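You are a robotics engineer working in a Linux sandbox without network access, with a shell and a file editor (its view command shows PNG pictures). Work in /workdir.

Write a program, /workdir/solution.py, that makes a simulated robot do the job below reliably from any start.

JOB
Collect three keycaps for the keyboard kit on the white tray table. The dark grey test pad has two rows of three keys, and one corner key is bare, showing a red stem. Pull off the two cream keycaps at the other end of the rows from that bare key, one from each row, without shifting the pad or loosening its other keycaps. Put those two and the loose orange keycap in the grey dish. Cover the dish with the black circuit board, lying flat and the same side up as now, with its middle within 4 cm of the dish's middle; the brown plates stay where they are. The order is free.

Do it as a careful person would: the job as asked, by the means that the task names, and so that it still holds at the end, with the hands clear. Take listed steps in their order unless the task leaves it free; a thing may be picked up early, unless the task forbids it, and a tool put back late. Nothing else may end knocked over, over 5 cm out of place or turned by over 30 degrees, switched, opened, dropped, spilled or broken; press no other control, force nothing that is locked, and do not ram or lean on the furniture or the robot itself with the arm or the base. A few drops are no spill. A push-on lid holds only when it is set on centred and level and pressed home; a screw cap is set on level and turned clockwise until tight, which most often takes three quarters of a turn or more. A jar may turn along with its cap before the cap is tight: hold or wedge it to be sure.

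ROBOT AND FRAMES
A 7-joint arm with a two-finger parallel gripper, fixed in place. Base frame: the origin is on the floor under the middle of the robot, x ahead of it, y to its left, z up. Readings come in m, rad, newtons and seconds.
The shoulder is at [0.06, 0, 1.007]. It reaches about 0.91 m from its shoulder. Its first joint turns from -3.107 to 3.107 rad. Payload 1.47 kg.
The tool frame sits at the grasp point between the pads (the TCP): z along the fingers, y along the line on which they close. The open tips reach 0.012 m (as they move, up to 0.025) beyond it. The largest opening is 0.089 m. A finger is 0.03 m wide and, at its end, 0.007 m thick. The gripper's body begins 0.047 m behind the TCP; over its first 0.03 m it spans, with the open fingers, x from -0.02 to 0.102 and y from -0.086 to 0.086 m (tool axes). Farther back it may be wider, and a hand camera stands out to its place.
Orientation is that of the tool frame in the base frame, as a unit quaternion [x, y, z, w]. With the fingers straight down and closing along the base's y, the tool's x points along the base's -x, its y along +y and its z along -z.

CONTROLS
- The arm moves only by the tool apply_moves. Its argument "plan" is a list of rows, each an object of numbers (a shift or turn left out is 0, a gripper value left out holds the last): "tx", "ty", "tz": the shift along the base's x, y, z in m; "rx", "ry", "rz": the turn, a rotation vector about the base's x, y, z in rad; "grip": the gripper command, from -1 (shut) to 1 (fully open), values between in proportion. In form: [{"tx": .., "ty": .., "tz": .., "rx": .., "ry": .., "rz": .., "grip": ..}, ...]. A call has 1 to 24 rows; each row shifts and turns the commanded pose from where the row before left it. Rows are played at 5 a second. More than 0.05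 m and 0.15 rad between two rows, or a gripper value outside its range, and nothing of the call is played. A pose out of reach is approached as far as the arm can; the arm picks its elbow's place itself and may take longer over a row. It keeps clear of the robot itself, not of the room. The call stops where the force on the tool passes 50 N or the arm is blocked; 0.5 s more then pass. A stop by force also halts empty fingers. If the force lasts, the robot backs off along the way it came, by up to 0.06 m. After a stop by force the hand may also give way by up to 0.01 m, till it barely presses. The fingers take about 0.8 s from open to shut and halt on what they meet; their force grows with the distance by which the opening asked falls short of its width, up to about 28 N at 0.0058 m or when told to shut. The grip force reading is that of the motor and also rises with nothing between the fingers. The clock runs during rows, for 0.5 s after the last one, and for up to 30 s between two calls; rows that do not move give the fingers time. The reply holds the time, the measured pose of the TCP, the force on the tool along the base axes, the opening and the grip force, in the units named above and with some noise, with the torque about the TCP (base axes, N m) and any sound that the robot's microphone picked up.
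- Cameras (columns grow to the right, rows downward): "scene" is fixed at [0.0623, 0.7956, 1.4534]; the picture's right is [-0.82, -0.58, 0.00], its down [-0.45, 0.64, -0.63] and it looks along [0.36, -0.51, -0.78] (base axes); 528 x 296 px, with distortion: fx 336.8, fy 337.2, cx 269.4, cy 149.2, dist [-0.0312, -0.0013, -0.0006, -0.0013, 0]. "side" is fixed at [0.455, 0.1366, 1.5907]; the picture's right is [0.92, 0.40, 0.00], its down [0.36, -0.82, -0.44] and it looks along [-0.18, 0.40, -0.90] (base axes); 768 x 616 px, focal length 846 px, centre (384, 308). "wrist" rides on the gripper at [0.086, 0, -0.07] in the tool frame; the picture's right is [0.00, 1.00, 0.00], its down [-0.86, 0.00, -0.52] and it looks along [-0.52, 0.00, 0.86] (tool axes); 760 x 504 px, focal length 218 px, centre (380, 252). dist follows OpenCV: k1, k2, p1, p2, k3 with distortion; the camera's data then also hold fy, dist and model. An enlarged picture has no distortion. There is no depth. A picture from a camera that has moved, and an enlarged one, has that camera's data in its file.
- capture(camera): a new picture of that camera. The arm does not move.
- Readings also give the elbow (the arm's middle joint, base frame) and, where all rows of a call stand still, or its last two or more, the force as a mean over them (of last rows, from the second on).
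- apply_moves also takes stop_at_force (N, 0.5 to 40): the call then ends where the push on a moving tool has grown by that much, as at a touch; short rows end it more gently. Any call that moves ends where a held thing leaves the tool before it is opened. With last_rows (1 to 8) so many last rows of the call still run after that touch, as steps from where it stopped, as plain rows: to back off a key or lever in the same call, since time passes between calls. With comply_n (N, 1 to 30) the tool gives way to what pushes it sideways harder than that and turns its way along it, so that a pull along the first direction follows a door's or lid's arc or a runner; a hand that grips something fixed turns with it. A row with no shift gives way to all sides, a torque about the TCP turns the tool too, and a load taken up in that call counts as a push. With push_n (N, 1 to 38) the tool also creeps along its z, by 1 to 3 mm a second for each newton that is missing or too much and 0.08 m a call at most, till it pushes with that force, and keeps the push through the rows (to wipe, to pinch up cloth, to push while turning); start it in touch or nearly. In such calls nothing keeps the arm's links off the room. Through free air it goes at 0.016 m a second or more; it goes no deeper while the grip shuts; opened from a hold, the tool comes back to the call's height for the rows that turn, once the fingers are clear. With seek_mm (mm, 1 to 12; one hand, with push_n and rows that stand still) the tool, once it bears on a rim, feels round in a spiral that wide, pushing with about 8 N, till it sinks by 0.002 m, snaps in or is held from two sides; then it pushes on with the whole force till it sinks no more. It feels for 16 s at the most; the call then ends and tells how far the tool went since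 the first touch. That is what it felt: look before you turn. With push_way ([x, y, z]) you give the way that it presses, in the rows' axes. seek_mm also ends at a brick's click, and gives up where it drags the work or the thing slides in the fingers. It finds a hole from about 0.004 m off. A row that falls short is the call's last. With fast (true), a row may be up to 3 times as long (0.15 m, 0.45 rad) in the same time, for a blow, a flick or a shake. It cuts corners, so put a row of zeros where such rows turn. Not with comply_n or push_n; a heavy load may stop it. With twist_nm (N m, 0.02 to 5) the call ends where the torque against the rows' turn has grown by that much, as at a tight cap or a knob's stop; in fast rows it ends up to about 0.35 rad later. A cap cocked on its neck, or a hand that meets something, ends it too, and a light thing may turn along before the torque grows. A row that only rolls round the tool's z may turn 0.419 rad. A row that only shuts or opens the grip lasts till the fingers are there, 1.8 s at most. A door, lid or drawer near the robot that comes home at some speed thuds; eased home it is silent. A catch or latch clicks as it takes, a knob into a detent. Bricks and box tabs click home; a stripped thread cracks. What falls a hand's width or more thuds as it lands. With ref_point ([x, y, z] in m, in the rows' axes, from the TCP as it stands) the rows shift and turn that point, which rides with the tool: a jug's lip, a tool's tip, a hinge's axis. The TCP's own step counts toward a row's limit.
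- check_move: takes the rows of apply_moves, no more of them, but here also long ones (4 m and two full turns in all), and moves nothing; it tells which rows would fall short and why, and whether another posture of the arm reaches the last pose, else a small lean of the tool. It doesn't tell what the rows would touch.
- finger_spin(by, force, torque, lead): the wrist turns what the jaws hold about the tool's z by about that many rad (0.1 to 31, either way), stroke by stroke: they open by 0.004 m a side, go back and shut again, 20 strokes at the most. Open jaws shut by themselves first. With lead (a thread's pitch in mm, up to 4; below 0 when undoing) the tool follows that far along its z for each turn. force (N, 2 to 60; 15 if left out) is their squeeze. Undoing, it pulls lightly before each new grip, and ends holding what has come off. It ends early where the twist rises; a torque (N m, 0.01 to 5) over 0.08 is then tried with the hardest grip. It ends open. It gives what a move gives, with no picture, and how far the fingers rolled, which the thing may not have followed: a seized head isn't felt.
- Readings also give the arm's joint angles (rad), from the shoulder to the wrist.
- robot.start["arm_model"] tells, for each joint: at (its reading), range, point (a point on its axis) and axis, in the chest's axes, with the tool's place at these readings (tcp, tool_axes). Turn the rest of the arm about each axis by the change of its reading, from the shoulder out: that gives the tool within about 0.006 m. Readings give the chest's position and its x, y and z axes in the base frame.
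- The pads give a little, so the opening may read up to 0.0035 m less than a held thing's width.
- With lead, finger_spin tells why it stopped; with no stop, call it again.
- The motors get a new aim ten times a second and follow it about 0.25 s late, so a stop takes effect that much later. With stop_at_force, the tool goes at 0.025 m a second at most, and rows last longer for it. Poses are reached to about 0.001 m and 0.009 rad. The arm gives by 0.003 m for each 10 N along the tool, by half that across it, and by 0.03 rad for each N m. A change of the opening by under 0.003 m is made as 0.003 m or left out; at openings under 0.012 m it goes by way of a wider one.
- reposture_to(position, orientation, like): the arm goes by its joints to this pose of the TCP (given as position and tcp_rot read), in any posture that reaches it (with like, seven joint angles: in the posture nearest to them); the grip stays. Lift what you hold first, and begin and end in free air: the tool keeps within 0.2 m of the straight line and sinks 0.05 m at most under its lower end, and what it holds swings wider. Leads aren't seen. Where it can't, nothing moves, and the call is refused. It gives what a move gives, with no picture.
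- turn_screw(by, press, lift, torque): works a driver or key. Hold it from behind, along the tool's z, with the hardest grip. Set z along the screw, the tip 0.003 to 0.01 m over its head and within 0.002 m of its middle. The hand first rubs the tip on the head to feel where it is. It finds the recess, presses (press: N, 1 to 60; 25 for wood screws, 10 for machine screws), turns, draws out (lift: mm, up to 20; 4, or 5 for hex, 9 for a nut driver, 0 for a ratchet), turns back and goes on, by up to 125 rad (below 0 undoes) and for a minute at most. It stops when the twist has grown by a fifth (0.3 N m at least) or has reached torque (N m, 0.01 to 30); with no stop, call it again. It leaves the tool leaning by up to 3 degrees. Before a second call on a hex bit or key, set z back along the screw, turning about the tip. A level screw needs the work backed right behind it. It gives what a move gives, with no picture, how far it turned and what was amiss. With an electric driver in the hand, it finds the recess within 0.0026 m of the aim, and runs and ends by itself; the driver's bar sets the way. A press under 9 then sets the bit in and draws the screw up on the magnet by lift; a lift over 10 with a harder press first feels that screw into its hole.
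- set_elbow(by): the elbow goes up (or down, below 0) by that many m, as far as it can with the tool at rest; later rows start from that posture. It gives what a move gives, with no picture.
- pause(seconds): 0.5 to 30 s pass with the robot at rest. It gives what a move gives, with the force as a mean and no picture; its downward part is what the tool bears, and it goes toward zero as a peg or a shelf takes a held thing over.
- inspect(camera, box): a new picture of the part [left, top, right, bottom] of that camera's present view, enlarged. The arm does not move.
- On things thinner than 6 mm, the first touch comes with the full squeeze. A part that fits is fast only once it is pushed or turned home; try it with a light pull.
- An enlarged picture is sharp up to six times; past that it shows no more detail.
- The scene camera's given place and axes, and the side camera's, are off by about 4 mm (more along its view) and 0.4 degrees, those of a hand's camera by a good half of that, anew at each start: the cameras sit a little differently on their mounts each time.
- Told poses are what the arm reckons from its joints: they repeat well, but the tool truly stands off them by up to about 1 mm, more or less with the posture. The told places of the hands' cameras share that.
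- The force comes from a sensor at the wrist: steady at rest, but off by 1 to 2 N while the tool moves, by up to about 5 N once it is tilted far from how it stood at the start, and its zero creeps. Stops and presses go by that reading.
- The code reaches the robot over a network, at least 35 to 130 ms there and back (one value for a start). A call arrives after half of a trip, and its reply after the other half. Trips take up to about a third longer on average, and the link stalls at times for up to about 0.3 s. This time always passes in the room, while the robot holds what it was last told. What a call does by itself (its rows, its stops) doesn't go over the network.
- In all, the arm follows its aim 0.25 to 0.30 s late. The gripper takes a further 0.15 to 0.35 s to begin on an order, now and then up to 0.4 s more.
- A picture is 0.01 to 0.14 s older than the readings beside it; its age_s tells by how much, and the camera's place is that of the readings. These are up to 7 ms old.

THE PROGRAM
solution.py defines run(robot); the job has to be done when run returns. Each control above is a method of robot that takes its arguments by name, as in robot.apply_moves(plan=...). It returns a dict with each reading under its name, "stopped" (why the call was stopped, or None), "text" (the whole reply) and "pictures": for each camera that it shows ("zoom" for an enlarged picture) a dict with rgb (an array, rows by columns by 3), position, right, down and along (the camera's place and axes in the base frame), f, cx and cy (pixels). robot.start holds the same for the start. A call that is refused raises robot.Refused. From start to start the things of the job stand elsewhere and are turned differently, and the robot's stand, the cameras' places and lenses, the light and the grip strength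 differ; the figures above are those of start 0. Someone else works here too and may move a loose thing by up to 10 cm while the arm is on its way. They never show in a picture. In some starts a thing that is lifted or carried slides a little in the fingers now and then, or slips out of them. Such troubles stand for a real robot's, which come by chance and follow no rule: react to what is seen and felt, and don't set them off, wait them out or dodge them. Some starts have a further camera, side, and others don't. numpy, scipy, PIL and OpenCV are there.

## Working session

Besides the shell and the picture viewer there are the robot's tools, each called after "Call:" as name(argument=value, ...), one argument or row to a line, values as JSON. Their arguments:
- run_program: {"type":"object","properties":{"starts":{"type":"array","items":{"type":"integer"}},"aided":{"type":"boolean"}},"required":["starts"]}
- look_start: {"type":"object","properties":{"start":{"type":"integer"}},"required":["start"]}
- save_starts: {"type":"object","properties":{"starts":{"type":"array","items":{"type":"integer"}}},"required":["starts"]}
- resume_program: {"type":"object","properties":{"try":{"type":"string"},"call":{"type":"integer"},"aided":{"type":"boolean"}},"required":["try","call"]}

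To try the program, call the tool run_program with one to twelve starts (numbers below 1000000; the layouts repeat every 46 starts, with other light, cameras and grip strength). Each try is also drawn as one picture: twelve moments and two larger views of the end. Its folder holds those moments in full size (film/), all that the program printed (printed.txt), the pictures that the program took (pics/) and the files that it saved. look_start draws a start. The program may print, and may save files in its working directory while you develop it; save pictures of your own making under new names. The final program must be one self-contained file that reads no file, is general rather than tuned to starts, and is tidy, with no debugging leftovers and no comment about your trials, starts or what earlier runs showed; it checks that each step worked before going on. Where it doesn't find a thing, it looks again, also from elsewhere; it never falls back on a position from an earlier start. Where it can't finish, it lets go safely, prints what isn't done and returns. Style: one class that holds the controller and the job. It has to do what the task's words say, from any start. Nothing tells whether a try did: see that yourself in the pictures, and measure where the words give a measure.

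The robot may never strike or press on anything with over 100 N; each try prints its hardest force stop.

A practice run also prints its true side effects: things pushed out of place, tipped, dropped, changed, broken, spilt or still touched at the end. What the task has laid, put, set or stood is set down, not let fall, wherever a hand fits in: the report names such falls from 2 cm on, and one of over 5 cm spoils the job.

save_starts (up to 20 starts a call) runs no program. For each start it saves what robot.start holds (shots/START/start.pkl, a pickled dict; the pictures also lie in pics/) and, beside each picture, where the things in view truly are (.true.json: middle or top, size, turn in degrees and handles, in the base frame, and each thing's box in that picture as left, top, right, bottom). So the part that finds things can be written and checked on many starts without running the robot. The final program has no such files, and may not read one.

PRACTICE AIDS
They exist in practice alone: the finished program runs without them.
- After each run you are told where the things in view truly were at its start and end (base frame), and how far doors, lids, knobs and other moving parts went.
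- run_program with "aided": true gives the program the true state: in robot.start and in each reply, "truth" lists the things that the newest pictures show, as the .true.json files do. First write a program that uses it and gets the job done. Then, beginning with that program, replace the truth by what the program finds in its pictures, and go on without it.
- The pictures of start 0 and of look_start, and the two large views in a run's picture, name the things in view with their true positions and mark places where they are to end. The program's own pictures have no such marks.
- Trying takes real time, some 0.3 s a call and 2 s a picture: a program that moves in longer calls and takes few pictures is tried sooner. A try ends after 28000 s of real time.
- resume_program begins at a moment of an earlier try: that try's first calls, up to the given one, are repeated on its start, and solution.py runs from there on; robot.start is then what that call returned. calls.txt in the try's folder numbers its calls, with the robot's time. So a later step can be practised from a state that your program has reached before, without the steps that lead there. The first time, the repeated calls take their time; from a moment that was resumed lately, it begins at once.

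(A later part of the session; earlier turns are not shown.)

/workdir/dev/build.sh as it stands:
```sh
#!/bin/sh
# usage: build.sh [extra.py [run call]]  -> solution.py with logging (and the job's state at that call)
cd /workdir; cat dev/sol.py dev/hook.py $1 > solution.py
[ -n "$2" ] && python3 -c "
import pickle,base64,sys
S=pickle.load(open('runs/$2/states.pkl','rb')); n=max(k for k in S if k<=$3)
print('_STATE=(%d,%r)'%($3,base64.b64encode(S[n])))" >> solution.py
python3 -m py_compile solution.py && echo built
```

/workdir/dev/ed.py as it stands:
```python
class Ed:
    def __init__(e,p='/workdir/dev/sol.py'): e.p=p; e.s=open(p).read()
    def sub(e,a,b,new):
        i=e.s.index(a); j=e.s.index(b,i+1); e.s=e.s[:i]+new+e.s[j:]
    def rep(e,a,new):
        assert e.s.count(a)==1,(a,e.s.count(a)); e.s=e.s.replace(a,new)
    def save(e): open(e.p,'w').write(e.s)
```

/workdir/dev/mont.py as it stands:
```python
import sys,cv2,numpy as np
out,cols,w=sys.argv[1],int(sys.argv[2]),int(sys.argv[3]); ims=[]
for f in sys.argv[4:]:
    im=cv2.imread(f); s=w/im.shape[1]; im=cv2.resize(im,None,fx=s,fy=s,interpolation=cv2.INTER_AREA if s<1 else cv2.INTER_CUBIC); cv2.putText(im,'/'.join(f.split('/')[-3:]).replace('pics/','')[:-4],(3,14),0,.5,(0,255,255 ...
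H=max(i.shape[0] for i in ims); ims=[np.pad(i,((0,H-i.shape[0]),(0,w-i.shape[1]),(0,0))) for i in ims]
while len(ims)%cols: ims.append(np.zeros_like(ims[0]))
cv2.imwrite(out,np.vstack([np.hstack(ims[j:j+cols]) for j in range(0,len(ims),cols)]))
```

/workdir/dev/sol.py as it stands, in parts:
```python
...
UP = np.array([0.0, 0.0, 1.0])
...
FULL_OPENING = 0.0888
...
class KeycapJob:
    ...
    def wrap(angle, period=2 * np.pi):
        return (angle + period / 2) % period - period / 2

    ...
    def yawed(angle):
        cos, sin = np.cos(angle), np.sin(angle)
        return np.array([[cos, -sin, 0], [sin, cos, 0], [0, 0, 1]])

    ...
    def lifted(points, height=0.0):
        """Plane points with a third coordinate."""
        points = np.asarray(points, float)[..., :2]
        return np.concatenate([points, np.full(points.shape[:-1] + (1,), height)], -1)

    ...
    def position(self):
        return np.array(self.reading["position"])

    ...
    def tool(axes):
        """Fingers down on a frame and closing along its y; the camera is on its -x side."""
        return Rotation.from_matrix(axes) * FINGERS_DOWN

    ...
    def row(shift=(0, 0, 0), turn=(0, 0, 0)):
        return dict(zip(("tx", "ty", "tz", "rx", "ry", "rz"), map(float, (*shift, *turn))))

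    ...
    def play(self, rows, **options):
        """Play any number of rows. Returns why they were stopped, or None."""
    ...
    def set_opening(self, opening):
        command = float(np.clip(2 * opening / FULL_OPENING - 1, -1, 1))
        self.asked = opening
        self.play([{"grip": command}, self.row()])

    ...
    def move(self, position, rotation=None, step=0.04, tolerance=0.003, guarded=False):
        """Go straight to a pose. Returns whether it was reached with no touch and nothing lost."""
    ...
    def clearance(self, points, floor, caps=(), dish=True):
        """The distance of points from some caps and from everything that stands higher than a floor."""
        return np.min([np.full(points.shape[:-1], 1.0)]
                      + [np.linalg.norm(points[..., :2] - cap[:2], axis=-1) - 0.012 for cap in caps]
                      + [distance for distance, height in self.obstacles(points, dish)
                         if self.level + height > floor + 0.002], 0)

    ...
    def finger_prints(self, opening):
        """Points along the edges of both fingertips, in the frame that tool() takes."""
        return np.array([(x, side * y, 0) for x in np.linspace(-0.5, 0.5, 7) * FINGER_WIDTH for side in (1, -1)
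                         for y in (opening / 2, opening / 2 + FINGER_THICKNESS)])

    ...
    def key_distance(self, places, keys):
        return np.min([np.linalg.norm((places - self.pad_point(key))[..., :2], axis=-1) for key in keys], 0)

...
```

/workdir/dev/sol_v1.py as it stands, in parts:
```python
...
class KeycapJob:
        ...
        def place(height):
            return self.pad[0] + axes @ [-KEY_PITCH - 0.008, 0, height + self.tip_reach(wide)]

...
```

Call:
resume_program(
  try="070_start204",
  call=156,
)

```text
start 204: the program ran to its end; ended at 233 s after 0 calls; force stops 1, the hardest at 50 N; side effects: base plate is still touched; black board is still touched; picture: runs/073_start204/film.png
truly, at the start (base frame, m): keycap four middle [0.501, 0.465, 0.765], turned 0.0 degrees; test dish top [0.405, 0.55, 0.744], turned -90.0 degrees; keycap one middle [0.501, 0.484, 0.765], turned 0.0 degrees; orange keycap middle [0.345, 0.421, 0.744], turned 64.0 degrees; black circuit board middle [0.287, 0.568, 0.747], turned -90.0 degrees; grey test dish middle [0.405, 0.55, 0.749], turned -90.0 degrees; six-key test pad middle [0.52, 0.5, 0.751], turned 0.0 degrees; keycap five middle [0.52, 0.465, 0.765], turned 0.0 degrees; keycap two middle [0.52, 0.484, 0.765], turned 0.0 degrees; test key six middle [0.539, 0.465, 0.762], slid to -0.0 (shut 0.0, open 0.004); keycap three middle [0.539, 0.484, 0.765], turned 0.0 degrees; striped scarf middle [0.706, 0.221, 0.776]; brown stepped plate middle [0.286, 0.566, 0.744], turned -90.0 degrees; brown stepped plate middle [0.286, 0.566, 0.741], turned -90.0 degrees; six-key test pad cord middle [0.53, 0.585, 0.766]
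truly, at the end (base frame, m): keycap four middle [0.427, 0.565, 0.748], turned 0.0 degrees; test dish top [0.405, 0.55, 0.744], turned -90.0 degrees; keycap one middle [0.407, 0.528, 0.748], turned 0.0 degrees; orange keycap middle [0.386, 0.569, 0.748], turned 0.0 degrees; black circuit board middle [0.285, 0.569, 0.747], turned -90.0 degrees; grey test dish middle [0.405, 0.55, 0.749], turned -90.0 degrees; six-key test pad middle [0.519, 0.499, 0.751], turned 0.0 degrees; brown stepped plate middle [0.289, 0.567, 0.744], turned -90.0 degrees; brown stepped plate middle [0.289, 0.567, 0.741], turned -90.0 degrees; narrow red and cream diode strip middle [0.284, 0.705, 0.742], turned -177.0 degrees; audio jack middle [0.243, 0.707, 0.743], turned -97.0 degrees; reset switch middle [0.235, 0.715, 0.743], turned -114.0 degrees; wide clear parts bag middle [0.286, 0.733, 0.743]; 12-way socket strip middle [0.248, 0.742, 0.742], turned -83.0 degrees; square grey pouch middle [0.29, 0.748, 0.746], turned -84.0 degrees; audio jack middle [0.242, 0.744, 0.743], turned -83.0 degrees
truly, parts that move: test key six slides from 0 (shut) to 4 (open) mm: -0 at the start, -0 to -0 on the way, -0 at the end
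{'stopped': None, 'clock': 233.3, 'position': [0.2831, 0.5694, 0.7614], 'ft_force': [0.8, -0.6, 4.4], 'gripper_width': 0.0764}
```

Call:
resume_program(
  try="070_start204",
  call=130,
)

```text
start 204: the program ran to its end; ended at 191 s after 0 calls; force stops 1, the hardest at 50 N; side effects: keycap is still touched; picture: runs/074_start204/film.png
truly, at the start (base frame, m): keycap four middle [0.501, 0.465, 0.765], turned 0.0 degrees; test dish top [0.405, 0.55, 0.744], turned -90.0 degrees; keycap one middle [0.501, 0.484, 0.765], turned 0.0 degrees; orange keycap middle [0.345, 0.421, 0.744], turned 64.0 degrees; black circuit board middle [0.287, 0.568, 0.747], turned -90.0 degrees; grey test dish middle [0.405, 0.55, 0.749], turned -90.0 degrees; six-key test pad middle [0.52, 0.5, 0.751], turned 0.0 degrees; keycap five middle [0.52, 0.465, 0.765], turned 0.0 degrees; keycap two middle [0.52, 0.484, 0.765], turned 0.0 degrees; test key six middle [0.539, 0.465, 0.762], slid to -0.0 (shut 0.0, open 0.004); keycap three middle [0.539, 0.484, 0.765], turned 0.0 degrees; striped scarf middle [0.706, 0.221, 0.776]; brown stepped plate middle [0.286, 0.566, 0.744], turned -90.0 degrees; brown stepped plate middle [0.286, 0.566, 0.741], turned -90.0 degrees; six-key test pad cord middle [0.53, 0.585, 0.766]
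truly, at the end (base frame, m): keycap four middle [0.427, 0.565, 0.748], turned 0.0 degrees; test dish top [0.405, 0.55, 0.744], turned -90.0 degrees; keycap one middle [0.407, 0.528, 0.748], turned 0.0 degrees; orange keycap middle [0.345, 0.426, 0.746], turned 85.0 degrees; black circuit board middle [0.287, 0.568, 0.747], turned -90.0 degrees; grey test dish middle [0.405, 0.55, 0.749], turned -90.0 degrees; six-key test pad middle [0.519, 0.499, 0.751], turned 0.0 degrees; brown stepped plate middle [0.286, 0.566, 0.744], turned -90.0 degrees; brown stepped plate middle [0.286, 0.566, 0.741], turned -90.0 degrees; test key four middle [0.5, 0.464, 0.762], slid to -0.0 (shut 0.0, open 0.004); keycap five middle [0.519, 0.464, 0.765], turned 0.0 degrees; keycap two middle [0.519, 0.483, 0.765], turned 0.0 degrees; test key six middle [0.538, 0.464, 0.762], slid to -0.0 (shut 0.0, open 0.004); keycap three middle [0.538, 0.483, 0.765], turned 0.0 degrees; six-key test pad cord middle [0.529, 0.585, 0.766]; six-key test pad plug middle [0.52, 0.65, 0.761], turned -1.0 degrees
truly, parts that move: test key six slides from 0 (shut) to 4 (open) mm: -0 at the start, -0 to -0 on the way, -0 at the end; test key four slides from 0 (shut) to 4 (open) mm: -0 at the start, -0 to -0 on the way, -0 at the end
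{'stopped': 'stopped in row 1: the force on the tool passed its limit at 50 N (the readings are from after the stop); the commanded pose is now the measured one', 'clock': 191.0, 'position': [0.3459, 0.4321, 0.7697], 'ft_force': [0.3, 0.1, -0.4], 'gripper_width': 0.0157}
```

```bash
cd /workdir; grep -n -B8 -A8 "passed its limit" runs/067_start54/log.txt | cut -c1-200
```

```text
233-measure_cap -> (1.0117,[0.3235, 0.3732, 0.7444],A(25.0,tilt 0.0))
234-    #125 apply2 t202 p[0.3213, 0.3827, 0.8111] F[0.45, -0.34, 0.25] M[0.0, 0.05, -0.01] w0.0300 g0 j7 1.99
235-    #126 apply4 t203 p[0.3209, 0.3822, 0.7876] F[0.1, -0.5, 0.6] M[0.06, 0.01, -0.01] w0.0300 g0 j7 1.93
236-    #127 apply2 t204 p[0.3204, 0.3834, 0.7866] F[0.4, -0.5, 0.3] M[0.06, 0.05, 0.0] w0.0300 g0 j7 1.94
237-    #128 apply10 t207 p[0.3212, 0.3835, 0.769] F[0.5, -0.4, 0.4] M[0.04, 0.08, 0.0] w0.0300 g0 j7 1.90
238-    #129 apply16 t210 p[0.3215, 0.3834, 0.7651] F[-0.1, -0.5, 0.9] M[0.04, 0.02, -0.01] w0.0300 g0 j7 1.89 STOP stopped in row 10: the force on the tool changed by as much 
239-touch_down -> 0.0006
240-    #130 apply1 t210 p[0.3213, 0.3834, 0.766] F[0.3, -0.4, 0.3] M[0.05, 0.05, -0.01] w0.0300 g0 j7 1.89
241:    #131 apply2 t212 p[0.3213, 0.3829, 0.7665] F[-0.08, -0.68, 1.79] M[0.01, 0.07, -0.01] w0.0188 g0 j7 1.89 STOP stopped in row 1: the force on the tool passed its limit at 
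242-    #132 pause t213 p[0.3215, 0.3833, 0.7669] F[0.34, -0.38, 0.48] M[0.03, 0.06, -0.01] w0.0188 g0 j7 1.89
243-    #133 apply2 t214 p[0.3215, 0.3833, 0.767] F[0.36, -0.38, 0.47] M[0.03, 0.04, -0.01] w0.0300 g0 j7 1.89
244-pick_cap -> False
245-    #134 apply3 t215 p[0.3209, 0.3835, 0.8247] F[0.7, -0.2, 0.2] M[0.02, 0.09, -0.01] w0.0300 g0 j7 2.02
246-    #135 apply2 t217 p[0.321, 0.3835, 0.8247] F[0.59, -0.28, 0.22] M[0.02, 0.09, -0.02] w0.0600 g0 j7 2.02
247-    #136 apply6 t219 p[0.3406, 0.553, 0.8472] F[0.4, -0.7, 0.2] M[0.09, 0.06, 0.0] w0.0600 g0 j7 2.12
248-    #137 inspect {'camera': 'wrist', 'box': [255, 2, 507, 267]}
249-track_dish -> 0.0015
```

```bash
cd /workdir; python3 dev/mont.py dev/m.png 2 700 runs/070_start204/pics/146_zoom.png runs/070_start204/pics/151_zoom.png runs/070_start204/pics/143_wrist.png runs/074_start204/film/$(ls runs/074_start204/film | tail -1); ls runs/074_start204/pics
```

```text
ls: cannot access 'runs/074_start204/pics': No such file or directory
```

View /workdir/dev/m.png

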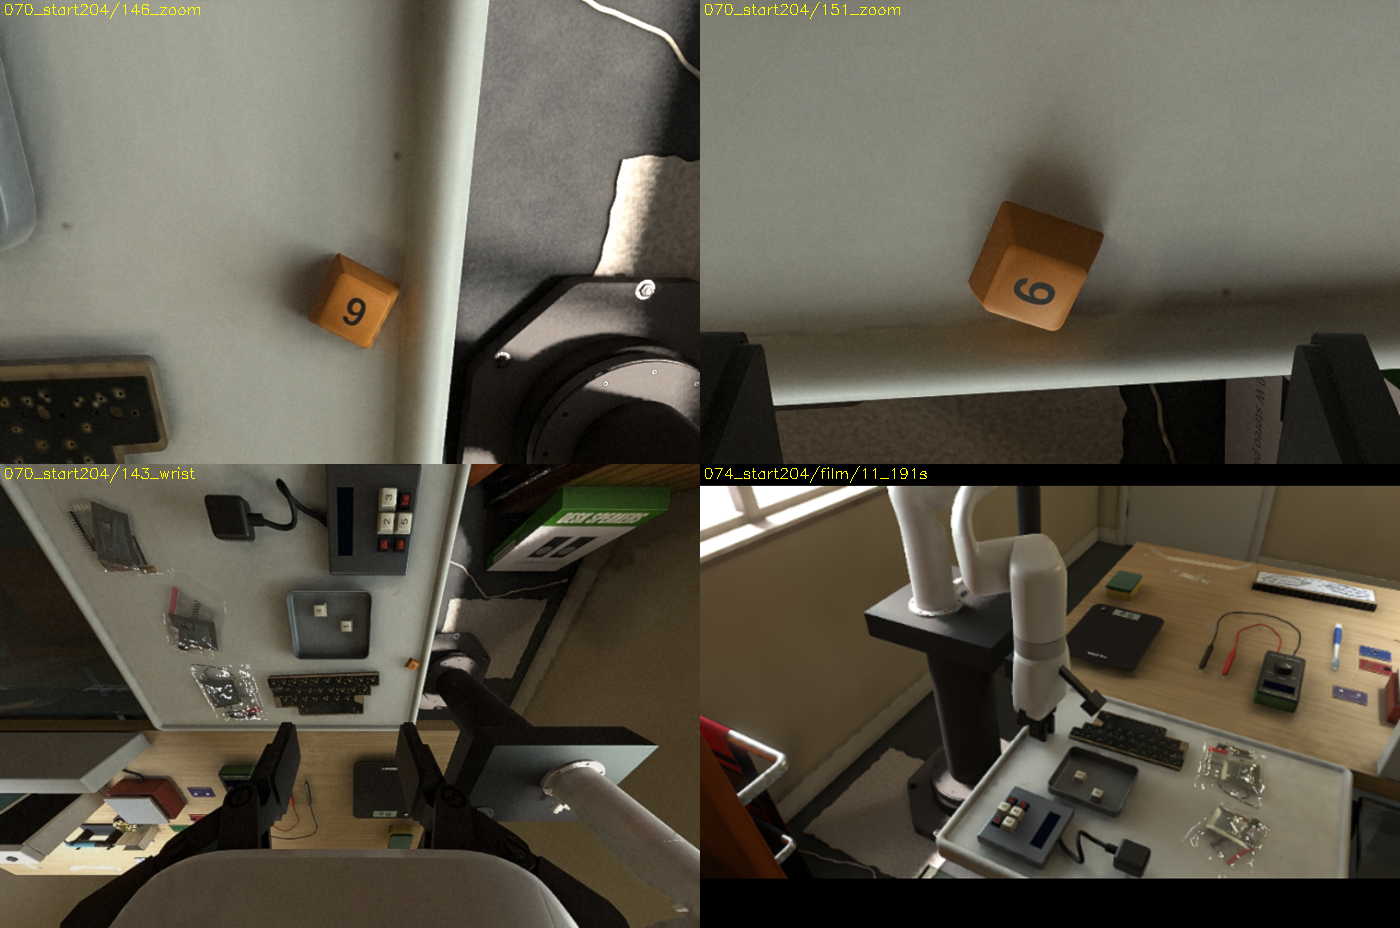

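```bash
cd /workdir; cat > solution.py <<'E'
def run(robot):
    def show(o): print({k: v for k, v in o.items() if k in ("position", "ft_force", "gripper_width", "gripper_force", "stopped", "clock")})
    show(robot.start)
    w = robot.start["gripper_width"]
    goal = w - 0.018
    while w > goal + 0.001:
        w -= 0.0032
        show(robot.apply_moves(plan=[{"grip": 2 * w / 0.0888 - 1}]))
    show(robot.apply_moves(plan=[{"tz": 0.007}] * 3))
E
```

```text
(no output)
```

Call:
resume_program(
  try="070_start204",
  call=129,
)

```text
start 204: the program ran to its end; ended at 199 s after 7 calls; force stops 0; side effects: keycap is still touched; picture: runs/075_start204/film.png
truly, at the start (base frame, m): keycap four middle [0.501, 0.465, 0.765], turned 0.0 degrees; test dish top [0.405, 0.55, 0.744], turned -90.0 degrees; keycap one middle [0.501, 0.484, 0.765], turned 0.0 degrees; orange keycap middle [0.345, 0.421, 0.744], turned 64.0 degrees; black circuit board middle [0.287, 0.568, 0.747], turned -90.0 degrees; grey test dish middle [0.405, 0.55, 0.749], turned -90.0 degrees; six-key test pad middle [0.52, 0.5, 0.751], turned 0.0 degrees; keycap five middle [0.52, 0.465, 0.765], turned 0.0 degrees; keycap two middle [0.52, 0.484, 0.765], turned 0.0 degrees; test key six middle [0.539, 0.465, 0.762], slid to -0.0 (shut 0.0, open 0.004); keycap three middle [0.539, 0.484, 0.765], turned 0.0 degrees; striped scarf middle [0.706, 0.221, 0.776]; brown stepped plate middle [0.286, 0.566, 0.744], turned -90.0 degrees; brown stepped plate middle [0.286, 0.566, 0.741], turned -90.0 degrees; six-key test pad cord middle [0.53, 0.585, 0.766]
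truly, at the end (base frame, m): keycap four middle [0.427, 0.566, 0.748], turned 0.0 degrees; test dish top [0.405, 0.55, 0.744], turned -90.0 degrees; keycap one middle [0.405, 0.532, 0.748], turned 0.0 degrees; orange keycap middle [0.345, 0.42, 0.766], turned 85.0 degrees; black circuit board middle [0.287, 0.568, 0.747], turned -90.0 degrees; grey test dish middle [0.405, 0.55, 0.749], turned -90.0 degrees; six-key test pad middle [0.519, 0.499, 0.751], turned 0.0 degrees; brown stepped plate middle [0.286, 0.566, 0.744], turned -90.0 degrees; brown stepped plate middle [0.286, 0.566, 0.741], turned -90.0 degrees; test key four middle [0.5, 0.464, 0.762], slid to -0.0 (shut 0.0, open 0.004); test key one middle [0.5, 0.483, 0.762], slid to -0.0 (shut 0.0, open 0.004); keycap five middle [0.519, 0.464, 0.765], turned 0.0 degrees; keycap two middle [0.519, 0.483, 0.765], turned 0.0 degrees; test key six middle [0.538, 0.464, 0.762], slid to -0.0 (shut 0.0, open 0.004); keycap three middle [0.538, 0.483, 0.765], turned 0.0 degrees; six-key test pad cord middle [0.529, 0.585, 0.766]
truly, parts that move: test key six slides from 0 (shut) to 4 (open) mm: -0 at the start, -0 to -0 on the way, -0 at the end; test key four slides from 0 (shut) to 4 (open) mm: -0 at the start, -0 to -0 on the way, -0 at the end; test key one slides from 0 (shut) to 4 (open) mm: -0 at the start, -0 to -0 on the way, -0 at the end
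{'stopped': None, 'clock': 190.2, 'position': [0.3454, 0.43, 0.7686], 'ft_force': [0.2, -0.4, -0.2], 'gripper_width': 0.0321, 'gripper_force': 0.0}
{'stopped': None, 'clock': 191.5, 'position': [0.3454, 0.43, 0.7686], 'ft_force': [0.2, -0.2, -0.2], 'gripper_width': 0.0289, 'gripper_force': 0.1}
{'stopped': None, 'clock': 192.8, 'position': [0.3453, 0.43, 0.7686], 'ft_force': [0.1, -0.2, -0.2], 'gripper_width': 0.0259, 'gripper_force': 0.1}
{'stopped': None, 'clock': 194.1, 'position': [0.3454, 0.43, 0.7686], 'ft_force': [0.1, -0.2, -0.4], 'gripper_width': 0.0227, 'gripper_force': 0.0}
{'stopped': None, 'clock': 195.4, 'position': [0.3453, 0.43, 0.7686], 'ft_force': [0.2, -0.2, -0.1], 'gripper_width': 0.02, 'gripper_force': 2.4}
{'stopped': None, 'clock': 197.1, 'position': [0.3454, 0.4301, 0.769], 'ft_force': [0.2, 0.2, 0.4], 'gripper_width': 0.0151, 'gripper_force': 8.0}
{'stopped': None, 'clock': 198.0, 'position': [0.3454, 0.43, 0.7689], 'ft_force': [0.2, -0.2, -0.3], 'gripper_width': 0.0151, 'gripper_force': 16.0}
{'stopped': None, 'clock': 199.2, 'position': [0.3461, 0.4299, 0.79], 'ft_force': [0.1, -0.1, -0.3], 'gripper_width': 0.0151, 'gripper_force': 16.2}
```

```bash
cd /workdir/dev; cat > e14.py <<'E'
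from ed import Ed
e=Ed()
e.rep('''    def set_opening(self, opening):
        command = float(np.clip(2 * opening / FULL_OPENING - 1, -1, 1))
        self.asked = opening
        self.play([{"grip": command}, self.row()])
''','''    def set_opening(self, opening, step=FULL_OPENING):
        stages = np.linspace(self.asked, opening, max(int(abs(opening - self.asked) / step), 1) + 1)[1:]
        self.asked = opening
        self.play([{"grip": float(np.clip(2 * stage / FULL_OPENING - 1, -1, 1))} for stage in stages] + [self.row()])
''')
e.rep('''        self.set_opening(max(opening - 0.018, 0.003))
''','''        # Small steps give a cap that lies skew against a wall the time to turn instead of wedging.
        self.set_opening(np.clip(opening - 0.018, 0.003, 0.009), step=0.0032)
''')
e.save()
E
python3 e14.py; cp sol.py sol_v14.py; cat > r1.py <<'E'


def _main(job):
    job.asked = job.opening
    job.set_opening(np.clip(job.opening - 0.018, 0.003, 0.009), step=0.0032)
    print(job.reading["stopped"], job.opening, job.reading["gripper_force"], job.holding)
    job.play([job.row(0.007 * UP)] * 3)
    print(job.reading["stopped"], job.opening, job.reading["gripper_force"], job.holding)
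E
cd ..; sh dev/build.sh dev/r1.py
```

```text
built
```

Call:
resume_program(
  try="070_start204",
  call=129,
)

```text
start 204: the program ran to its end; ended at 193 s after 4 calls; force stops 1, the hardest at 50 N; side effects: keycap is still touched; picture: runs/076_start204/film.png
truly, at the start (base frame, m): keycap four middle [0.501, 0.465, 0.765], turned 0.0 degrees; test dish top [0.405, 0.55, 0.744], turned -90.0 degrees; keycap one middle [0.501, 0.484, 0.765], turned 0.0 degrees; orange keycap middle [0.345, 0.421, 0.744], turned 64.0 degrees; black circuit board middle [0.287, 0.568, 0.747], turned -90.0 degrees; grey test dish middle [0.405, 0.55, 0.749], turned -90.0 degrees; six-key test pad middle [0.52, 0.5, 0.751], turned 0.0 degrees; keycap five middle [0.52, 0.465, 0.765], turned 0.0 degrees; keycap two middle [0.52, 0.484, 0.765], turned 0.0 degrees; test key six middle [0.539, 0.465, 0.762], slid to -0.0 (shut 0.0, open 0.004); keycap three middle [0.539, 0.484, 0.765], turned 0.0 degrees; striped scarf middle [0.706, 0.221, 0.776]; brown stepped plate middle [0.286, 0.566, 0.744], turned -90.0 degrees; brown stepped plate middle [0.286, 0.566, 0.741], turned -90.0 degrees; six-key test pad cord middle [0.53, 0.585, 0.766]
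truly, at the end (base frame, m): keycap four middle [0.427, 0.566, 0.748], turned 0.0 degrees; test dish top [0.405, 0.55, 0.744], turned -90.0 degrees; keycap one middle [0.405, 0.532, 0.748], turned 0.0 degrees; orange keycap middle [0.345, 0.424, 0.765], turned 85.0 degrees; black circuit board middle [0.287, 0.568, 0.747], turned -90.0 degrees; grey test dish middle [0.405, 0.55, 0.749], turned -90.0 degrees; six-key test pad middle [0.519, 0.499, 0.751], turned 0.0 degrees; brown stepped plate middle [0.286, 0.566, 0.744], turned -90.0 degrees; brown stepped plate middle [0.286, 0.566, 0.741], turned -90.0 degrees; test key four middle [0.5, 0.464, 0.762], slid to -0.0 (shut 0.0, open 0.004); test key one middle [0.5, 0.483, 0.762], slid to -0.0 (shut 0.0, open 0.004); keycap five middle [0.519, 0.464, 0.765], turned 0.0 degrees; keycap two middle [0.519, 0.483, 0.765], turned 0.0 degrees; test key six middle [0.538, 0.464, 0.762], slid to -0.0 (shut 0.0, open 0.004); keycap three middle [0.538, 0.483, 0.765], turned 0.0 degrees; six-key test pad cord middle [0.529, 0.585, 0.766]
truly, parts that move: test key six slides from 0 (shut) to 4 (open) mm: -0 at the start, -0 to -0 on the way, -0 at the end; test key four slides from 0 (shut) to 4 (open) mm: -0 at the start, -0 to -0 on the way, -0 at the end; test key one slides from 0 (shut) to 4 (open) mm: -0 at the start, -0 to -0 on the way, -0 at the end
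stopped in row 5: the force on the tool passed its limit at 50 N (the readings are from after the stop); the commanded pose is now the measured one 0.0143 4.4 True
None 0.0143 4.9 True

t=193 calls=2 level=0.0000
```

Call:
resume_program(
  try="067_start54",
  call=130,
)

```text
start 54: the program ran to its end; ended at 214 s after 4 calls; force stops 0; side effects: keycap is still touched; picture: runs/077_start54/film.png
truly, at the start (base frame, m): keycap four middle [0.507, 0.411, 0.765], turned 85.0 degrees; test dish top [0.355, 0.5, 0.744], turned -90.0 degrees; keycap one middle [0.488, 0.413, 0.765], turned 85.0 degrees; orange keycap middle [0.324, 0.374, 0.744], turned 30.0 degrees; black circuit board middle [0.237, 0.518, 0.747], turned -90.0 degrees; grey test dish middle [0.355, 0.5, 0.749], turned -90.0 degrees; six-key test pad middle [0.474, 0.433, 0.751], turned 85.0 degrees; striped scarf middle [0.656, 0.171, 0.776]; keycap two middle [0.49, 0.432, 0.765], turned 85.0 degrees; keycap five middle [0.509, 0.43, 0.765], turned 85.0 degrees; keycap three middle [0.492, 0.451, 0.765], turned 85.0 degrees; test key six middle [0.511, 0.449, 0.762], slid to -0.0 (shut 0.0, open 0.004)
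truly, at the end (base frame, m): keycap four middle [0.365, 0.529, 0.748], turned 90.0 degrees; test dish top [0.355, 0.5, 0.744], turned -90.0 degrees; keycap one middle [0.364, 0.484, 0.748], turned 90.0 degrees; orange keycap middle [0.324, 0.372, 0.766], turned 15.0 degrees; black circuit board middle [0.237, 0.518, 0.747], turned -90.0 degrees; grey test dish middle [0.355, 0.5, 0.749], turned -90.0 degrees; six-key test pad middle [0.477, 0.431, 0.751], turned 85.0 degrees; brown stepped plate middle [0.236, 0.516, 0.744], turned -90.0 degrees; brown stepped plate middle [0.236, 0.516, 0.741], turned -90.0 degrees; six-key test pad cord middle [0.436, 0.501, 0.758]; test key one middle [0.491, 0.411, 0.762], slid to -0.0 (shut 0.0, open 0.004); keycap two middle [0.493, 0.43, 0.765], turned 85.0 degrees; keycap three middle [0.495, 0.449, 0.765], turned 85.0 degrees; test key four middle [0.51, 0.409, 0.762], slid to -0.0 (shut 0.0, open 0.004); keycap five middle [0.512, 0.428, 0.765], turned 85.0 degrees; test key six middle [0.513, 0.447, 0.762], slid to -0.0 (shut 0.0, open 0.004)
truly, parts that move: test key six slides from 0 (shut) to 4 (open) mm: -0 at the start, -0 to -0 on the way, -0 at the end; test key one slides from 0 (shut) to 4 (open) mm: -0 at the start, -0 to -0 on the way, -0 at the end; test key four slides from 0 (shut) to 4 (open) mm: -0 at the start, -0 to -0 on the way, -0 at the end
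None 0.0163 27.7 True
None 0.0163 27.7 True

t=214 calls=2 level=0.0000
```

```bash
cd /workdir/dev; cp sol_v13.py sol.py; cat > e14.py <<'E'
from ed import Ed
e=Ed()
e.rep('''        if self.key_distance(place + self.finger_prints(opening) @ axes.T, self.bare).min() < 0.006:
''','''        prints, aside = place + self.finger_prints(opening) @ axes.T, ((place - cap[0]) @ axes[:, 0]) * axes[:, 0]
        if self.key_distance(prints, self.bare).min() < 0.006:
''')
e.rep('''        self.set_opening(max(opening - 0.018, 0.003))
''','''        if np.linalg.norm(aside) > 0.005 and self.clearance(prints + aside / 2, place[2] - 0.003).min() > 0.002:
            # A skew cap snaps square under the full squeeze, so it is first drawn off the wall beside it.
            self.set_opening(opening - 0.012)
            self.play([self.row(aside / 4)] * 2)
        self.set_opening(np.clip(opening - 0.018, 0.003, 0.009))
''')
e.save()
E
python3 e14.py; cat > r1.py <<'E'


def _main(job):
    def show(): print(job.reading["stopped"], job.position, job.opening, job.reading["gripper_force"], job.holding)
    opening = job.asked = job.opening
    aside = 0.01 * job.yawed(np.radians(85))[:, 0]
    job.set_opening(opening - 0.012); show()
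    job.play([job.row(aside / 4)] * 2); show()
    job.set_opening(np.clip(opening - 0.018, 0.003, 0.009)); show()
    job.play([job.row(0.007 * UP)] * 3); show()
E
cd ..; sh dev/build.sh dev/r1.py
```

```text
built
```

Call:
resume_program(
  try="070_start204",
  call=129,
)

```text
start 204: the program ran to its end; ended at 196 s after 6 calls; force stops 0; side effects: keycap is still touched; picture: runs/078_start204/film.png
truly, at the start (base frame, m): keycap four middle [0.501, 0.465, 0.765], turned 0.0 degrees; test dish top [0.405, 0.55, 0.744], turned -90.0 degrees; keycap one middle [0.501, 0.484, 0.765], turned 0.0 degrees; orange keycap middle [0.345, 0.421, 0.744], turned 64.0 degrees; black circuit board middle [0.287, 0.568, 0.747], turned -90.0 degrees; grey test dish middle [0.405, 0.55, 0.749], turned -90.0 degrees; six-key test pad middle [0.52, 0.5, 0.751], turned 0.0 degrees; keycap five middle [0.52, 0.465, 0.765], turned 0.0 degrees; keycap two middle [0.52, 0.484, 0.765], turned 0.0 degrees; test key six middle [0.539, 0.465, 0.762], slid to -0.0 (shut 0.0, open 0.004); keycap three middle [0.539, 0.484, 0.765], turned 0.0 degrees; striped scarf middle [0.706, 0.221, 0.776]; brown stepped plate middle [0.286, 0.566, 0.744], turned -90.0 degrees; brown stepped plate middle [0.286, 0.566, 0.741], turned -90.0 degrees; six-key test pad cord middle [0.53, 0.585, 0.766]
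truly, at the end (base frame, m): keycap four middle [0.427, 0.566, 0.748], turned 0.0 degrees; test dish top [0.405, 0.55, 0.744], turned -90.0 degrees; keycap one middle [0.405, 0.532, 0.748], turned 0.0 degrees; orange keycap middle [0.345, 0.417, 0.764], turned 88.0 degrees; black circuit board middle [0.287, 0.568, 0.747], turned -90.0 degrees; grey test dish middle [0.405, 0.55, 0.749], turned -90.0 degrees; six-key test pad middle [0.519, 0.499, 0.751], turned 0.0 degrees; brown stepped plate middle [0.286, 0.566, 0.744], turned -90.0 degrees; brown stepped plate middle [0.286, 0.566, 0.741], turned -90.0 degrees; test key four middle [0.5, 0.464, 0.762], slid to -0.0 (shut 0.0, open 0.004); test key one middle [0.5, 0.483, 0.762], slid to -0.0 (shut 0.0, open 0.004); keycap five middle [0.519, 0.464, 0.765], turned 0.0 degrees; keycap two middle [0.519, 0.483, 0.765], turned 0.0 degrees; test key six middle [0.538, 0.464, 0.762], slid to -0.0 (shut 0.0, open 0.004); keycap three middle [0.538, 0.483, 0.765], turned 0.0 degrees; six-key test pad cord middle [0.529, 0.585, 0.766]
truly, parts that move: test key six slides from 0 (shut) to 4 (open) mm: -0 at the start, -0 to -0 on the way, -0 at the end; test key four slides from 0 (shut) to 4 (open) mm: -0 at the start, -0 to -0 on the way, -0 at the end; test key one slides from 0 (shut) to 4 (open) mm: -0 at the start, -0 to -0 on the way, -0 at the end
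None [0.3454 0.43   0.7686] 0.02 0.1 False
None [0.3462 0.4347 0.769 ] 0.02 0.2 False
None [0.3462 0.435  0.7699] 0.0149 16.2 True
None [0.3461 0.4343 0.7895] 0.0149 15.2 True

t=196 calls=4 level=0.0000
```

```bash
cd /workdir/dev; cp sol_v13.py sol.py; cat > r1.py <<'E'


def _main(job):
    def cap():
        t = [t for t in job.robot.capture(camera="wrist")["truth"] if t["name"] == "orange keycap"]
        return (np.array(t[0]["centre"]), t[0]["yaw"], t[0].get("tilt")) if t else (None, None, None)
    job.asked = job.opening; z = job.position[2]; job.level = 0.74
    # fetch it to free space
    for k in range(6): job.set_opening(job.asked - 0.0032)
    job.move(job.position + [0.0, 0.035, 0.003], step=0.005); job.move(job.lifted(job.position, z + 0.0003), tolerance=0.0006)
    job.set_opening(0.032); job.move(job.position + 0.03 * UP)
    for skew, off in [(10, 0.01), (-10, 0.01), (20, 0.01), (-20, 0.01), (10, 0.009), (-10, 0.009), (20, 0.009), (-20, 0.009), (15, 0.01), (-15, 0.01), (15, 0), (-15, 0), (25, 0), (-25, 0)]:
        c, yaw, tilt = cap()
        if c is None: print("lost"); break
        axes = job.yawed(np.radians(90 + job.wrap(yaw - 90, 90) + skew))
        place = c + off * axes[:, 0]
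        job.move(job.lifted(place, z + 0.03), job.tool(axes), tolerance=0.0007)
        job.move(job.lifted(place, z), job.tool(axes), 0.008, tolerance=0.0007)
        job.set_opening(0.009); stop, w, g = job.reading["stopped"], job.opening, job.reading["gripper_force"]
        job.set_opening(0.032); job.move(job.position + 0.03 * UP)
        c2, yaw2, tilt2 = cap()
        print(skew, off, "STOP" if stop else "-", w, g, None if c2 is None else np.round((c2 - c) @ axes * 1000), tilt2)
E
cd ..; sh dev/build.sh dev/r1.py
```

```text
built
```

Call:
resume_program(
  try="070_start204",
  call=129,
  aided=true,
)

```text
start 204: the program ran to its end; ended at 340 s after 135 calls; force stops 0; side effects: none; picture: runs/079_start204/film.png
truly, at the start (base frame, m): keycap four middle [0.501, 0.465, 0.765], turned 0.0 degrees; test dish top [0.405, 0.55, 0.744], turned -90.0 degrees; keycap one middle [0.501, 0.484, 0.765], turned 0.0 degrees; orange keycap middle [0.345, 0.421, 0.744], turned 64.0 degrees; black circuit board middle [0.287, 0.568, 0.747], turned -90.0 degrees; grey test dish middle [0.405, 0.55, 0.749], turned -90.0 degrees; six-key test pad middle [0.52, 0.5, 0.751], turned 0.0 degrees; keycap five middle [0.52, 0.465, 0.765], turned 0.0 degrees; keycap two middle [0.52, 0.484, 0.765], turned 0.0 degrees; test key six middle [0.539, 0.465, 0.762], slid to -0.0 (shut 0.0, open 0.004); keycap three middle [0.539, 0.484, 0.765], turned 0.0 degrees; striped scarf middle [0.706, 0.221, 0.776]; brown stepped plate middle [0.286, 0.566, 0.744], turned -90.0 degrees; brown stepped plate middle [0.286, 0.566, 0.741], turned -90.0 degrees; six-key test pad cord middle [0.53, 0.585, 0.766]
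truly, at the end (base frame, m): keycap four middle [0.427, 0.566, 0.748], turned 0.0 degrees; test dish top [0.405, 0.55, 0.744], turned -90.0 degrees; keycap one middle [0.405, 0.532, 0.748], turned 0.0 degrees; orange keycap middle [0.347, 0.456, 0.744], turned 87.0 degrees; black circuit board middle [0.29, 0.571, 0.747], turned -94.0 degrees; grey test dish middle [0.405, 0.55, 0.749], turned -90.0 degrees; six-key test pad middle [0.519, 0.499, 0.751], turned 0.0 degrees; brown stepped plate middle [0.302, 0.569, 0.744], turned -83.0 degrees; brown stepped plate middle [0.302, 0.569, 0.741], turned -83.0 degrees; test key four middle [0.5, 0.464, 0.762], slid to -0.0 (shut 0.0, open 0.004); test key one middle [0.5, 0.483, 0.762], slid to -0.0 (shut 0.0, open 0.004); keycap five middle [0.519, 0.464, 0.765], turned 0.0 degrees; keycap two middle [0.519, 0.483, 0.765], turned 0.0 degrees; test key six middle [0.538, 0.464, 0.762], slid to -0.0 (shut 0.0, open 0.004); keycap three middle [0.538, 0.483, 0.765], turned 0.0 degrees; six-key test pad cord middle [0.529, 0.585, 0.766]
truly, parts that move: test key six slides from 0 (shut) to 4 (open) mm: -0 at the start, -0 to -0 on the way, -0 at the end; test key four slides from 0 (shut) to 4 (open) mm: -0 at the start, -0 to -0 on the way, -0 at the end; test key one slides from 0 (shut) to 4 (open) mm: -0 at the start, -0 to -0 on the way, -0 at the end
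10 0.01 - 0.014 16.5 [-2.  0.  0.] 0
-10 0.01 - 0.0143 17.2 [-1. -2.  0.] 0
20 0.01 - 0.0151 16.5 [0. 1. 0.] 0
-20 0.01 - 0.0143 16.3 [-2. -1.  0.] 0
10 0.009 - 0.0151 16.0 [ 2. -0.  0.] 0
-10 0.009 - 0.0143 18.0 [-1. -0.  0.] 0
20 0.009 - 0.0157 17.0 [ 1. -0.  0.] 0
-20 0.009 - 0.0143 16.2 [-3. -0.  0.] 0
15 0.01 - 0.0149 16.0 [0. 0. 0.] 0
-15 0.01 - 0.0151 16.5 [1. 0. 0.] 0
15 0 - 0.0165 16.9 [ 2. -0.  0.] 0
-15 0 - 0.0151 16.5 [0. 0. 0.] 0
25 0 - 0.0151 16.2 [0. 0. 0.] 0
-25 0 - 0.0151 15.9 [1. 0. 0.] 0

t=340 calls=133 level=0.7400
```

```bash
cd /workdir/dev; cat > e14.py <<'E'
from ed import Ed
e=Ed()
e.rep('''        self.set_opening(max(opening - 0.018, 0.003))
''','''        # A skew cap is squeezed outward as it turns; short steps keep it from striking a wall beside it.
        for stage in np.arange(opening - 0.009, 0.0125, -0.0032):
            self.set_opening(stage)
        self.set_opening(np.clip(opening - 0.018, 0.003, 0.009))
''')
e.save()
E
python3 e14.py; cp sol.py sol_v14.py; cat > r1.py <<'E'


def _main(job):
    def show(): print(job.reading["stopped"], job.position, job.opening, job.reading["gripper_force"], job.holding)
    opening = job.asked = job.opening
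    for stage in np.arange(opening - 0.009, 0.0125, -0.0032):
        job.set_opening(stage); show()
    job.set_opening(np.clip(opening - 0.018, 0.003, 0.009)); show()
    job.play([job.row(0.007 * UP)] * 3); show()
E
cd ..; sh dev/build.sh dev/r1.py
```

```text
built
```

Call:
resume_program(
  try="070_start204",
  call=129,
)

```text
start 204: the program ran to its end; ended at 198 s after 8 calls; force stops 0; side effects: keycap is still touched; picture: runs/080_start204/film.png
truly, at the start (base frame, m): keycap four middle [0.501, 0.465, 0.765], turned 0.0 degrees; test dish top [0.405, 0.55, 0.744], turned -90.0 degrees; keycap one middle [0.501, 0.484, 0.765], turned 0.0 degrees; orange keycap middle [0.345, 0.421, 0.744], turned 64.0 degrees; black circuit board middle [0.287, 0.568, 0.747], turned -90.0 degrees; grey test dish middle [0.405, 0.55, 0.749], turned -90.0 degrees; six-key test pad middle [0.52, 0.5, 0.751], turned 0.0 degrees; keycap five middle [0.52, 0.465, 0.765], turned 0.0 degrees; keycap two middle [0.52, 0.484, 0.765], turned 0.0 degrees; test key six middle [0.539, 0.465, 0.762], slid to -0.0 (shut 0.0, open 0.004); keycap three middle [0.539, 0.484, 0.765], turned 0.0 degrees; striped scarf middle [0.706, 0.221, 0.776]; brown stepped plate middle [0.286, 0.566, 0.744], turned -90.0 degrees; brown stepped plate middle [0.286, 0.566, 0.741], turned -90.0 degrees; six-key test pad cord middle [0.53, 0.585, 0.766]
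truly, at the end (base frame, m): keycap four middle [0.427, 0.566, 0.748], turned 0.0 degrees; test dish top [0.405, 0.55, 0.744], turned -90.0 degrees; keycap one middle [0.405, 0.532, 0.748], turned 0.0 degrees; orange keycap middle [0.345, 0.42, 0.765], turned 85.0 degrees; black circuit board middle [0.287, 0.568, 0.747], turned -90.0 degrees; grey test dish middle [0.405, 0.55, 0.749], turned -90.0 degrees; six-key test pad middle [0.519, 0.499, 0.751], turned 0.0 degrees; brown stepped plate middle [0.286, 0.566, 0.744], turned -90.0 degrees; brown stepped plate middle [0.286, 0.566, 0.741], turned -90.0 degrees; test key four middle [0.5, 0.464, 0.762], slid to -0.0 (shut 0.0, open 0.004); test key one middle [0.5, 0.483, 0.762], slid to -0.0 (shut 0.0, open 0.004); keycap five middle [0.519, 0.464, 0.765], turned 0.0 degrees; keycap two middle [0.519, 0.483, 0.765], turned 0.0 degrees; test key six middle [0.538, 0.464, 0.762], slid to -0.0 (shut 0.0, open 0.004); keycap three middle [0.538, 0.483, 0.765], turned 0.0 degrees; six-key test pad cord middle [0.529, 0.585, 0.766]
truly, parts that move: test key six slides from 0 (shut) to 4 (open) mm: -0 at the start, -0 to -0 on the way, -0 at the end; test key four slides from 0 (shut) to 4 (open) mm: -0 at the start, -0 to -0 on the way, -0 at the end; test key one slides from 0 (shut) to 4 (open) mm: -0 at the start, -0 to -0 on the way, -0 at the end
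None [0.3454 0.43   0.7686] 0.0227 0.1 False
None [0.3453 0.43   0.7686] 0.02 0.2 False
None [0.3454 0.4301 0.769 ] 0.0151 7.3 False
None [0.3453 0.43   0.769 ] 0.0151 15.6 True
None [0.3453 0.43   0.769 ] 0.0151 16.5 True
None [0.3454 0.4299 0.7893] 0.0151 15.8 True

t=198 calls=6 level=0.0000
```

```bash
cd /workdir; sed -i 's/opening - 0.009, 0.0125/opening - 0.0078, 0.0125/' dev/r1.py; sh dev/build.sh dev/r1.py
```

```text
built
```

Call:
resume_program(
  try="070_start204",
  call=129,
)

```text
start 204: the program ran to its end; ended at 198 s after 8 calls; force stops 0; side effects: keycap is still touched; picture: runs/081_start204/film.png
truly, at the start (base frame, m): keycap four middle [0.501, 0.465, 0.765], turned 0.0 degrees; test dish top [0.405, 0.55, 0.744], turned -90.0 degrees; keycap one middle [0.501, 0.484, 0.765], turned 0.0 degrees; orange keycap middle [0.345, 0.421, 0.744], turned 64.0 degrees; black circuit board middle [0.287, 0.568, 0.747], turned -90.0 degrees; grey test dish middle [0.405, 0.55, 0.749], turned -90.0 degrees; six-key test pad middle [0.52, 0.5, 0.751], turned 0.0 degrees; keycap five middle [0.52, 0.465, 0.765], turned 0.0 degrees; keycap two middle [0.52, 0.484, 0.765], turned 0.0 degrees; test key six middle [0.539, 0.465, 0.762], slid to -0.0 (shut 0.0, open 0.004); keycap three middle [0.539, 0.484, 0.765], turned 0.0 degrees; striped scarf middle [0.706, 0.221, 0.776]; brown stepped plate middle [0.286, 0.566, 0.744], turned -90.0 degrees; brown stepped plate middle [0.286, 0.566, 0.741], turned -90.0 degrees; six-key test pad cord middle [0.53, 0.585, 0.766]
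truly, at the end (base frame, m): keycap four middle [0.427, 0.566, 0.748], turned 0.0 degrees; test dish top [0.405, 0.55, 0.744], turned -90.0 degrees; keycap one middle [0.405, 0.532, 0.748], turned 0.0 degrees; orange keycap middle [0.345, 0.421, 0.766], turned 85.0 degrees; black circuit board middle [0.287, 0.568, 0.747], turned -90.0 degrees; grey test dish middle [0.405, 0.55, 0.749], turned -90.0 degrees; six-key test pad middle [0.519, 0.499, 0.751], turned 0.0 degrees; brown stepped plate middle [0.286, 0.566, 0.744], turned -90.0 degrees; brown stepped plate middle [0.286, 0.566, 0.741], turned -90.0 degrees; test key four middle [0.5, 0.464, 0.762], slid to -0.0 (shut 0.0, open 0.004); test key one middle [0.5, 0.483, 0.762], slid to -0.0 (shut 0.0, open 0.004); keycap five middle [0.519, 0.464, 0.765], turned 0.0 degrees; keycap two middle [0.519, 0.483, 0.765], turned 0.0 degrees; test key six middle [0.538, 0.464, 0.762], slid to -0.0 (shut 0.0, open 0.004); keycap three middle [0.538, 0.483, 0.765], turned 0.0 degrees; six-key test pad cord middle [0.529, 0.585, 0.766]
truly, parts that move: test key six slides from 0 (shut) to 4 (open) mm: -0 at the start, -0 to -0 on the way, -0 at the end; test key four slides from 0 (shut) to 4 (open) mm: -0 at the start, -0 to -0 on the way, -0 at the end; test key one slides from 0 (shut) to 4 (open) mm: -0 at the start, -0 to -0 on the way, -0 at the end
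None [0.3454 0.43   0.7686] 0.024 0.1 False
None [0.3454 0.43   0.7686] 0.0208 0.2 False
None [0.3453 0.43   0.7686] 0.0181 0.0 False
None [0.3453 0.43   0.7687] 0.0151 8.3 False
None [0.3453 0.43   0.7687] 0.0151 16.7 True
None [0.3453 0.4299 0.7898] 0.0151 16.0 True

t=198 calls=6 level=0.0000
```

```bash
cd /workdir; cp dev/sol.py solution.py; python3 -m py_compile solution.py && echo ok; diff dev/sol_v12.py solution.py
```

```text
ok
67c67
<         self.asked = FULL_OPENING
---
>         self.asked, self.dish_turn = FULL_OPENING, 0.0
679c679,680
<         plan = self.box_distance(points, self.dish, DISH_HALF).min() < margin and self.plan_nudge(points, margin)
---
>         plan = (self.box_distance(points, self.dish, DISH_HALF).min() < margin
>                 and abs(self.dish_turn) < np.radians(10) and self.plan_nudge(points, margin))
682c683
<         distance, axes = plan
---
>         (distance, axes), yaw = plan, self.yaw_of(self.dish[1])
694a696
>         self.dish_turn += self.wrap(self.yaw_of(self.dish[1]) - yaw, np.pi)
804c806
<         """Follow a small shift of the pad in a close view. Returns whether it is still there."""
---
>         """Follow a small shift or turn of the pad in a close view. Returns whether it is still there."""
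808c810,813
<         shifts = self.onto_plane(view, pixels, self.pad) - keys
---
>         seen = self.onto_plane(view, pixels, self.pad)
>         angle = np.angle(np.vdot(*((points - points.mean(0)) @ [1, 1j] for points in (keys, seen))))
>         turn = self.yawed(angle if len(keys) >= 3 and abs(angle) > 0.025 else 0.0)
>         shifts = seen - keys @ turn[:2, :2].T
810c815
<         if np.linalg.norm(shift) > 0.005 or np.median(np.linalg.norm(shifts - shift, axis=1)) > 0.0008:
---
>         if np.linalg.norm(shift) > 0.007 or np.median(np.linalg.norm(shifts - shift, axis=1)) > 0.0008:
812c817
<         self.pad = self.pad[0] + self.pad[1] @ self.lifted(shift), self.pad[1]
---
>         self.pad = self.pad[0] + self.pad[1] @ self.lifted(shift), self.pad[1] @ turn
1209c1214,1217
<         self.set_opening(max(opening - 0.018, 0.003))
---
>         # A skew cap is squeezed outward as it turns; short steps keep it from striking a wall beside it.
>         for stage in np.arange(opening - 0.009, 0.0125, -0.0032):
>             self.set_opening(stage)
>         self.set_opening(np.clip(opening - 0.018, 0.003, 0.009))
```

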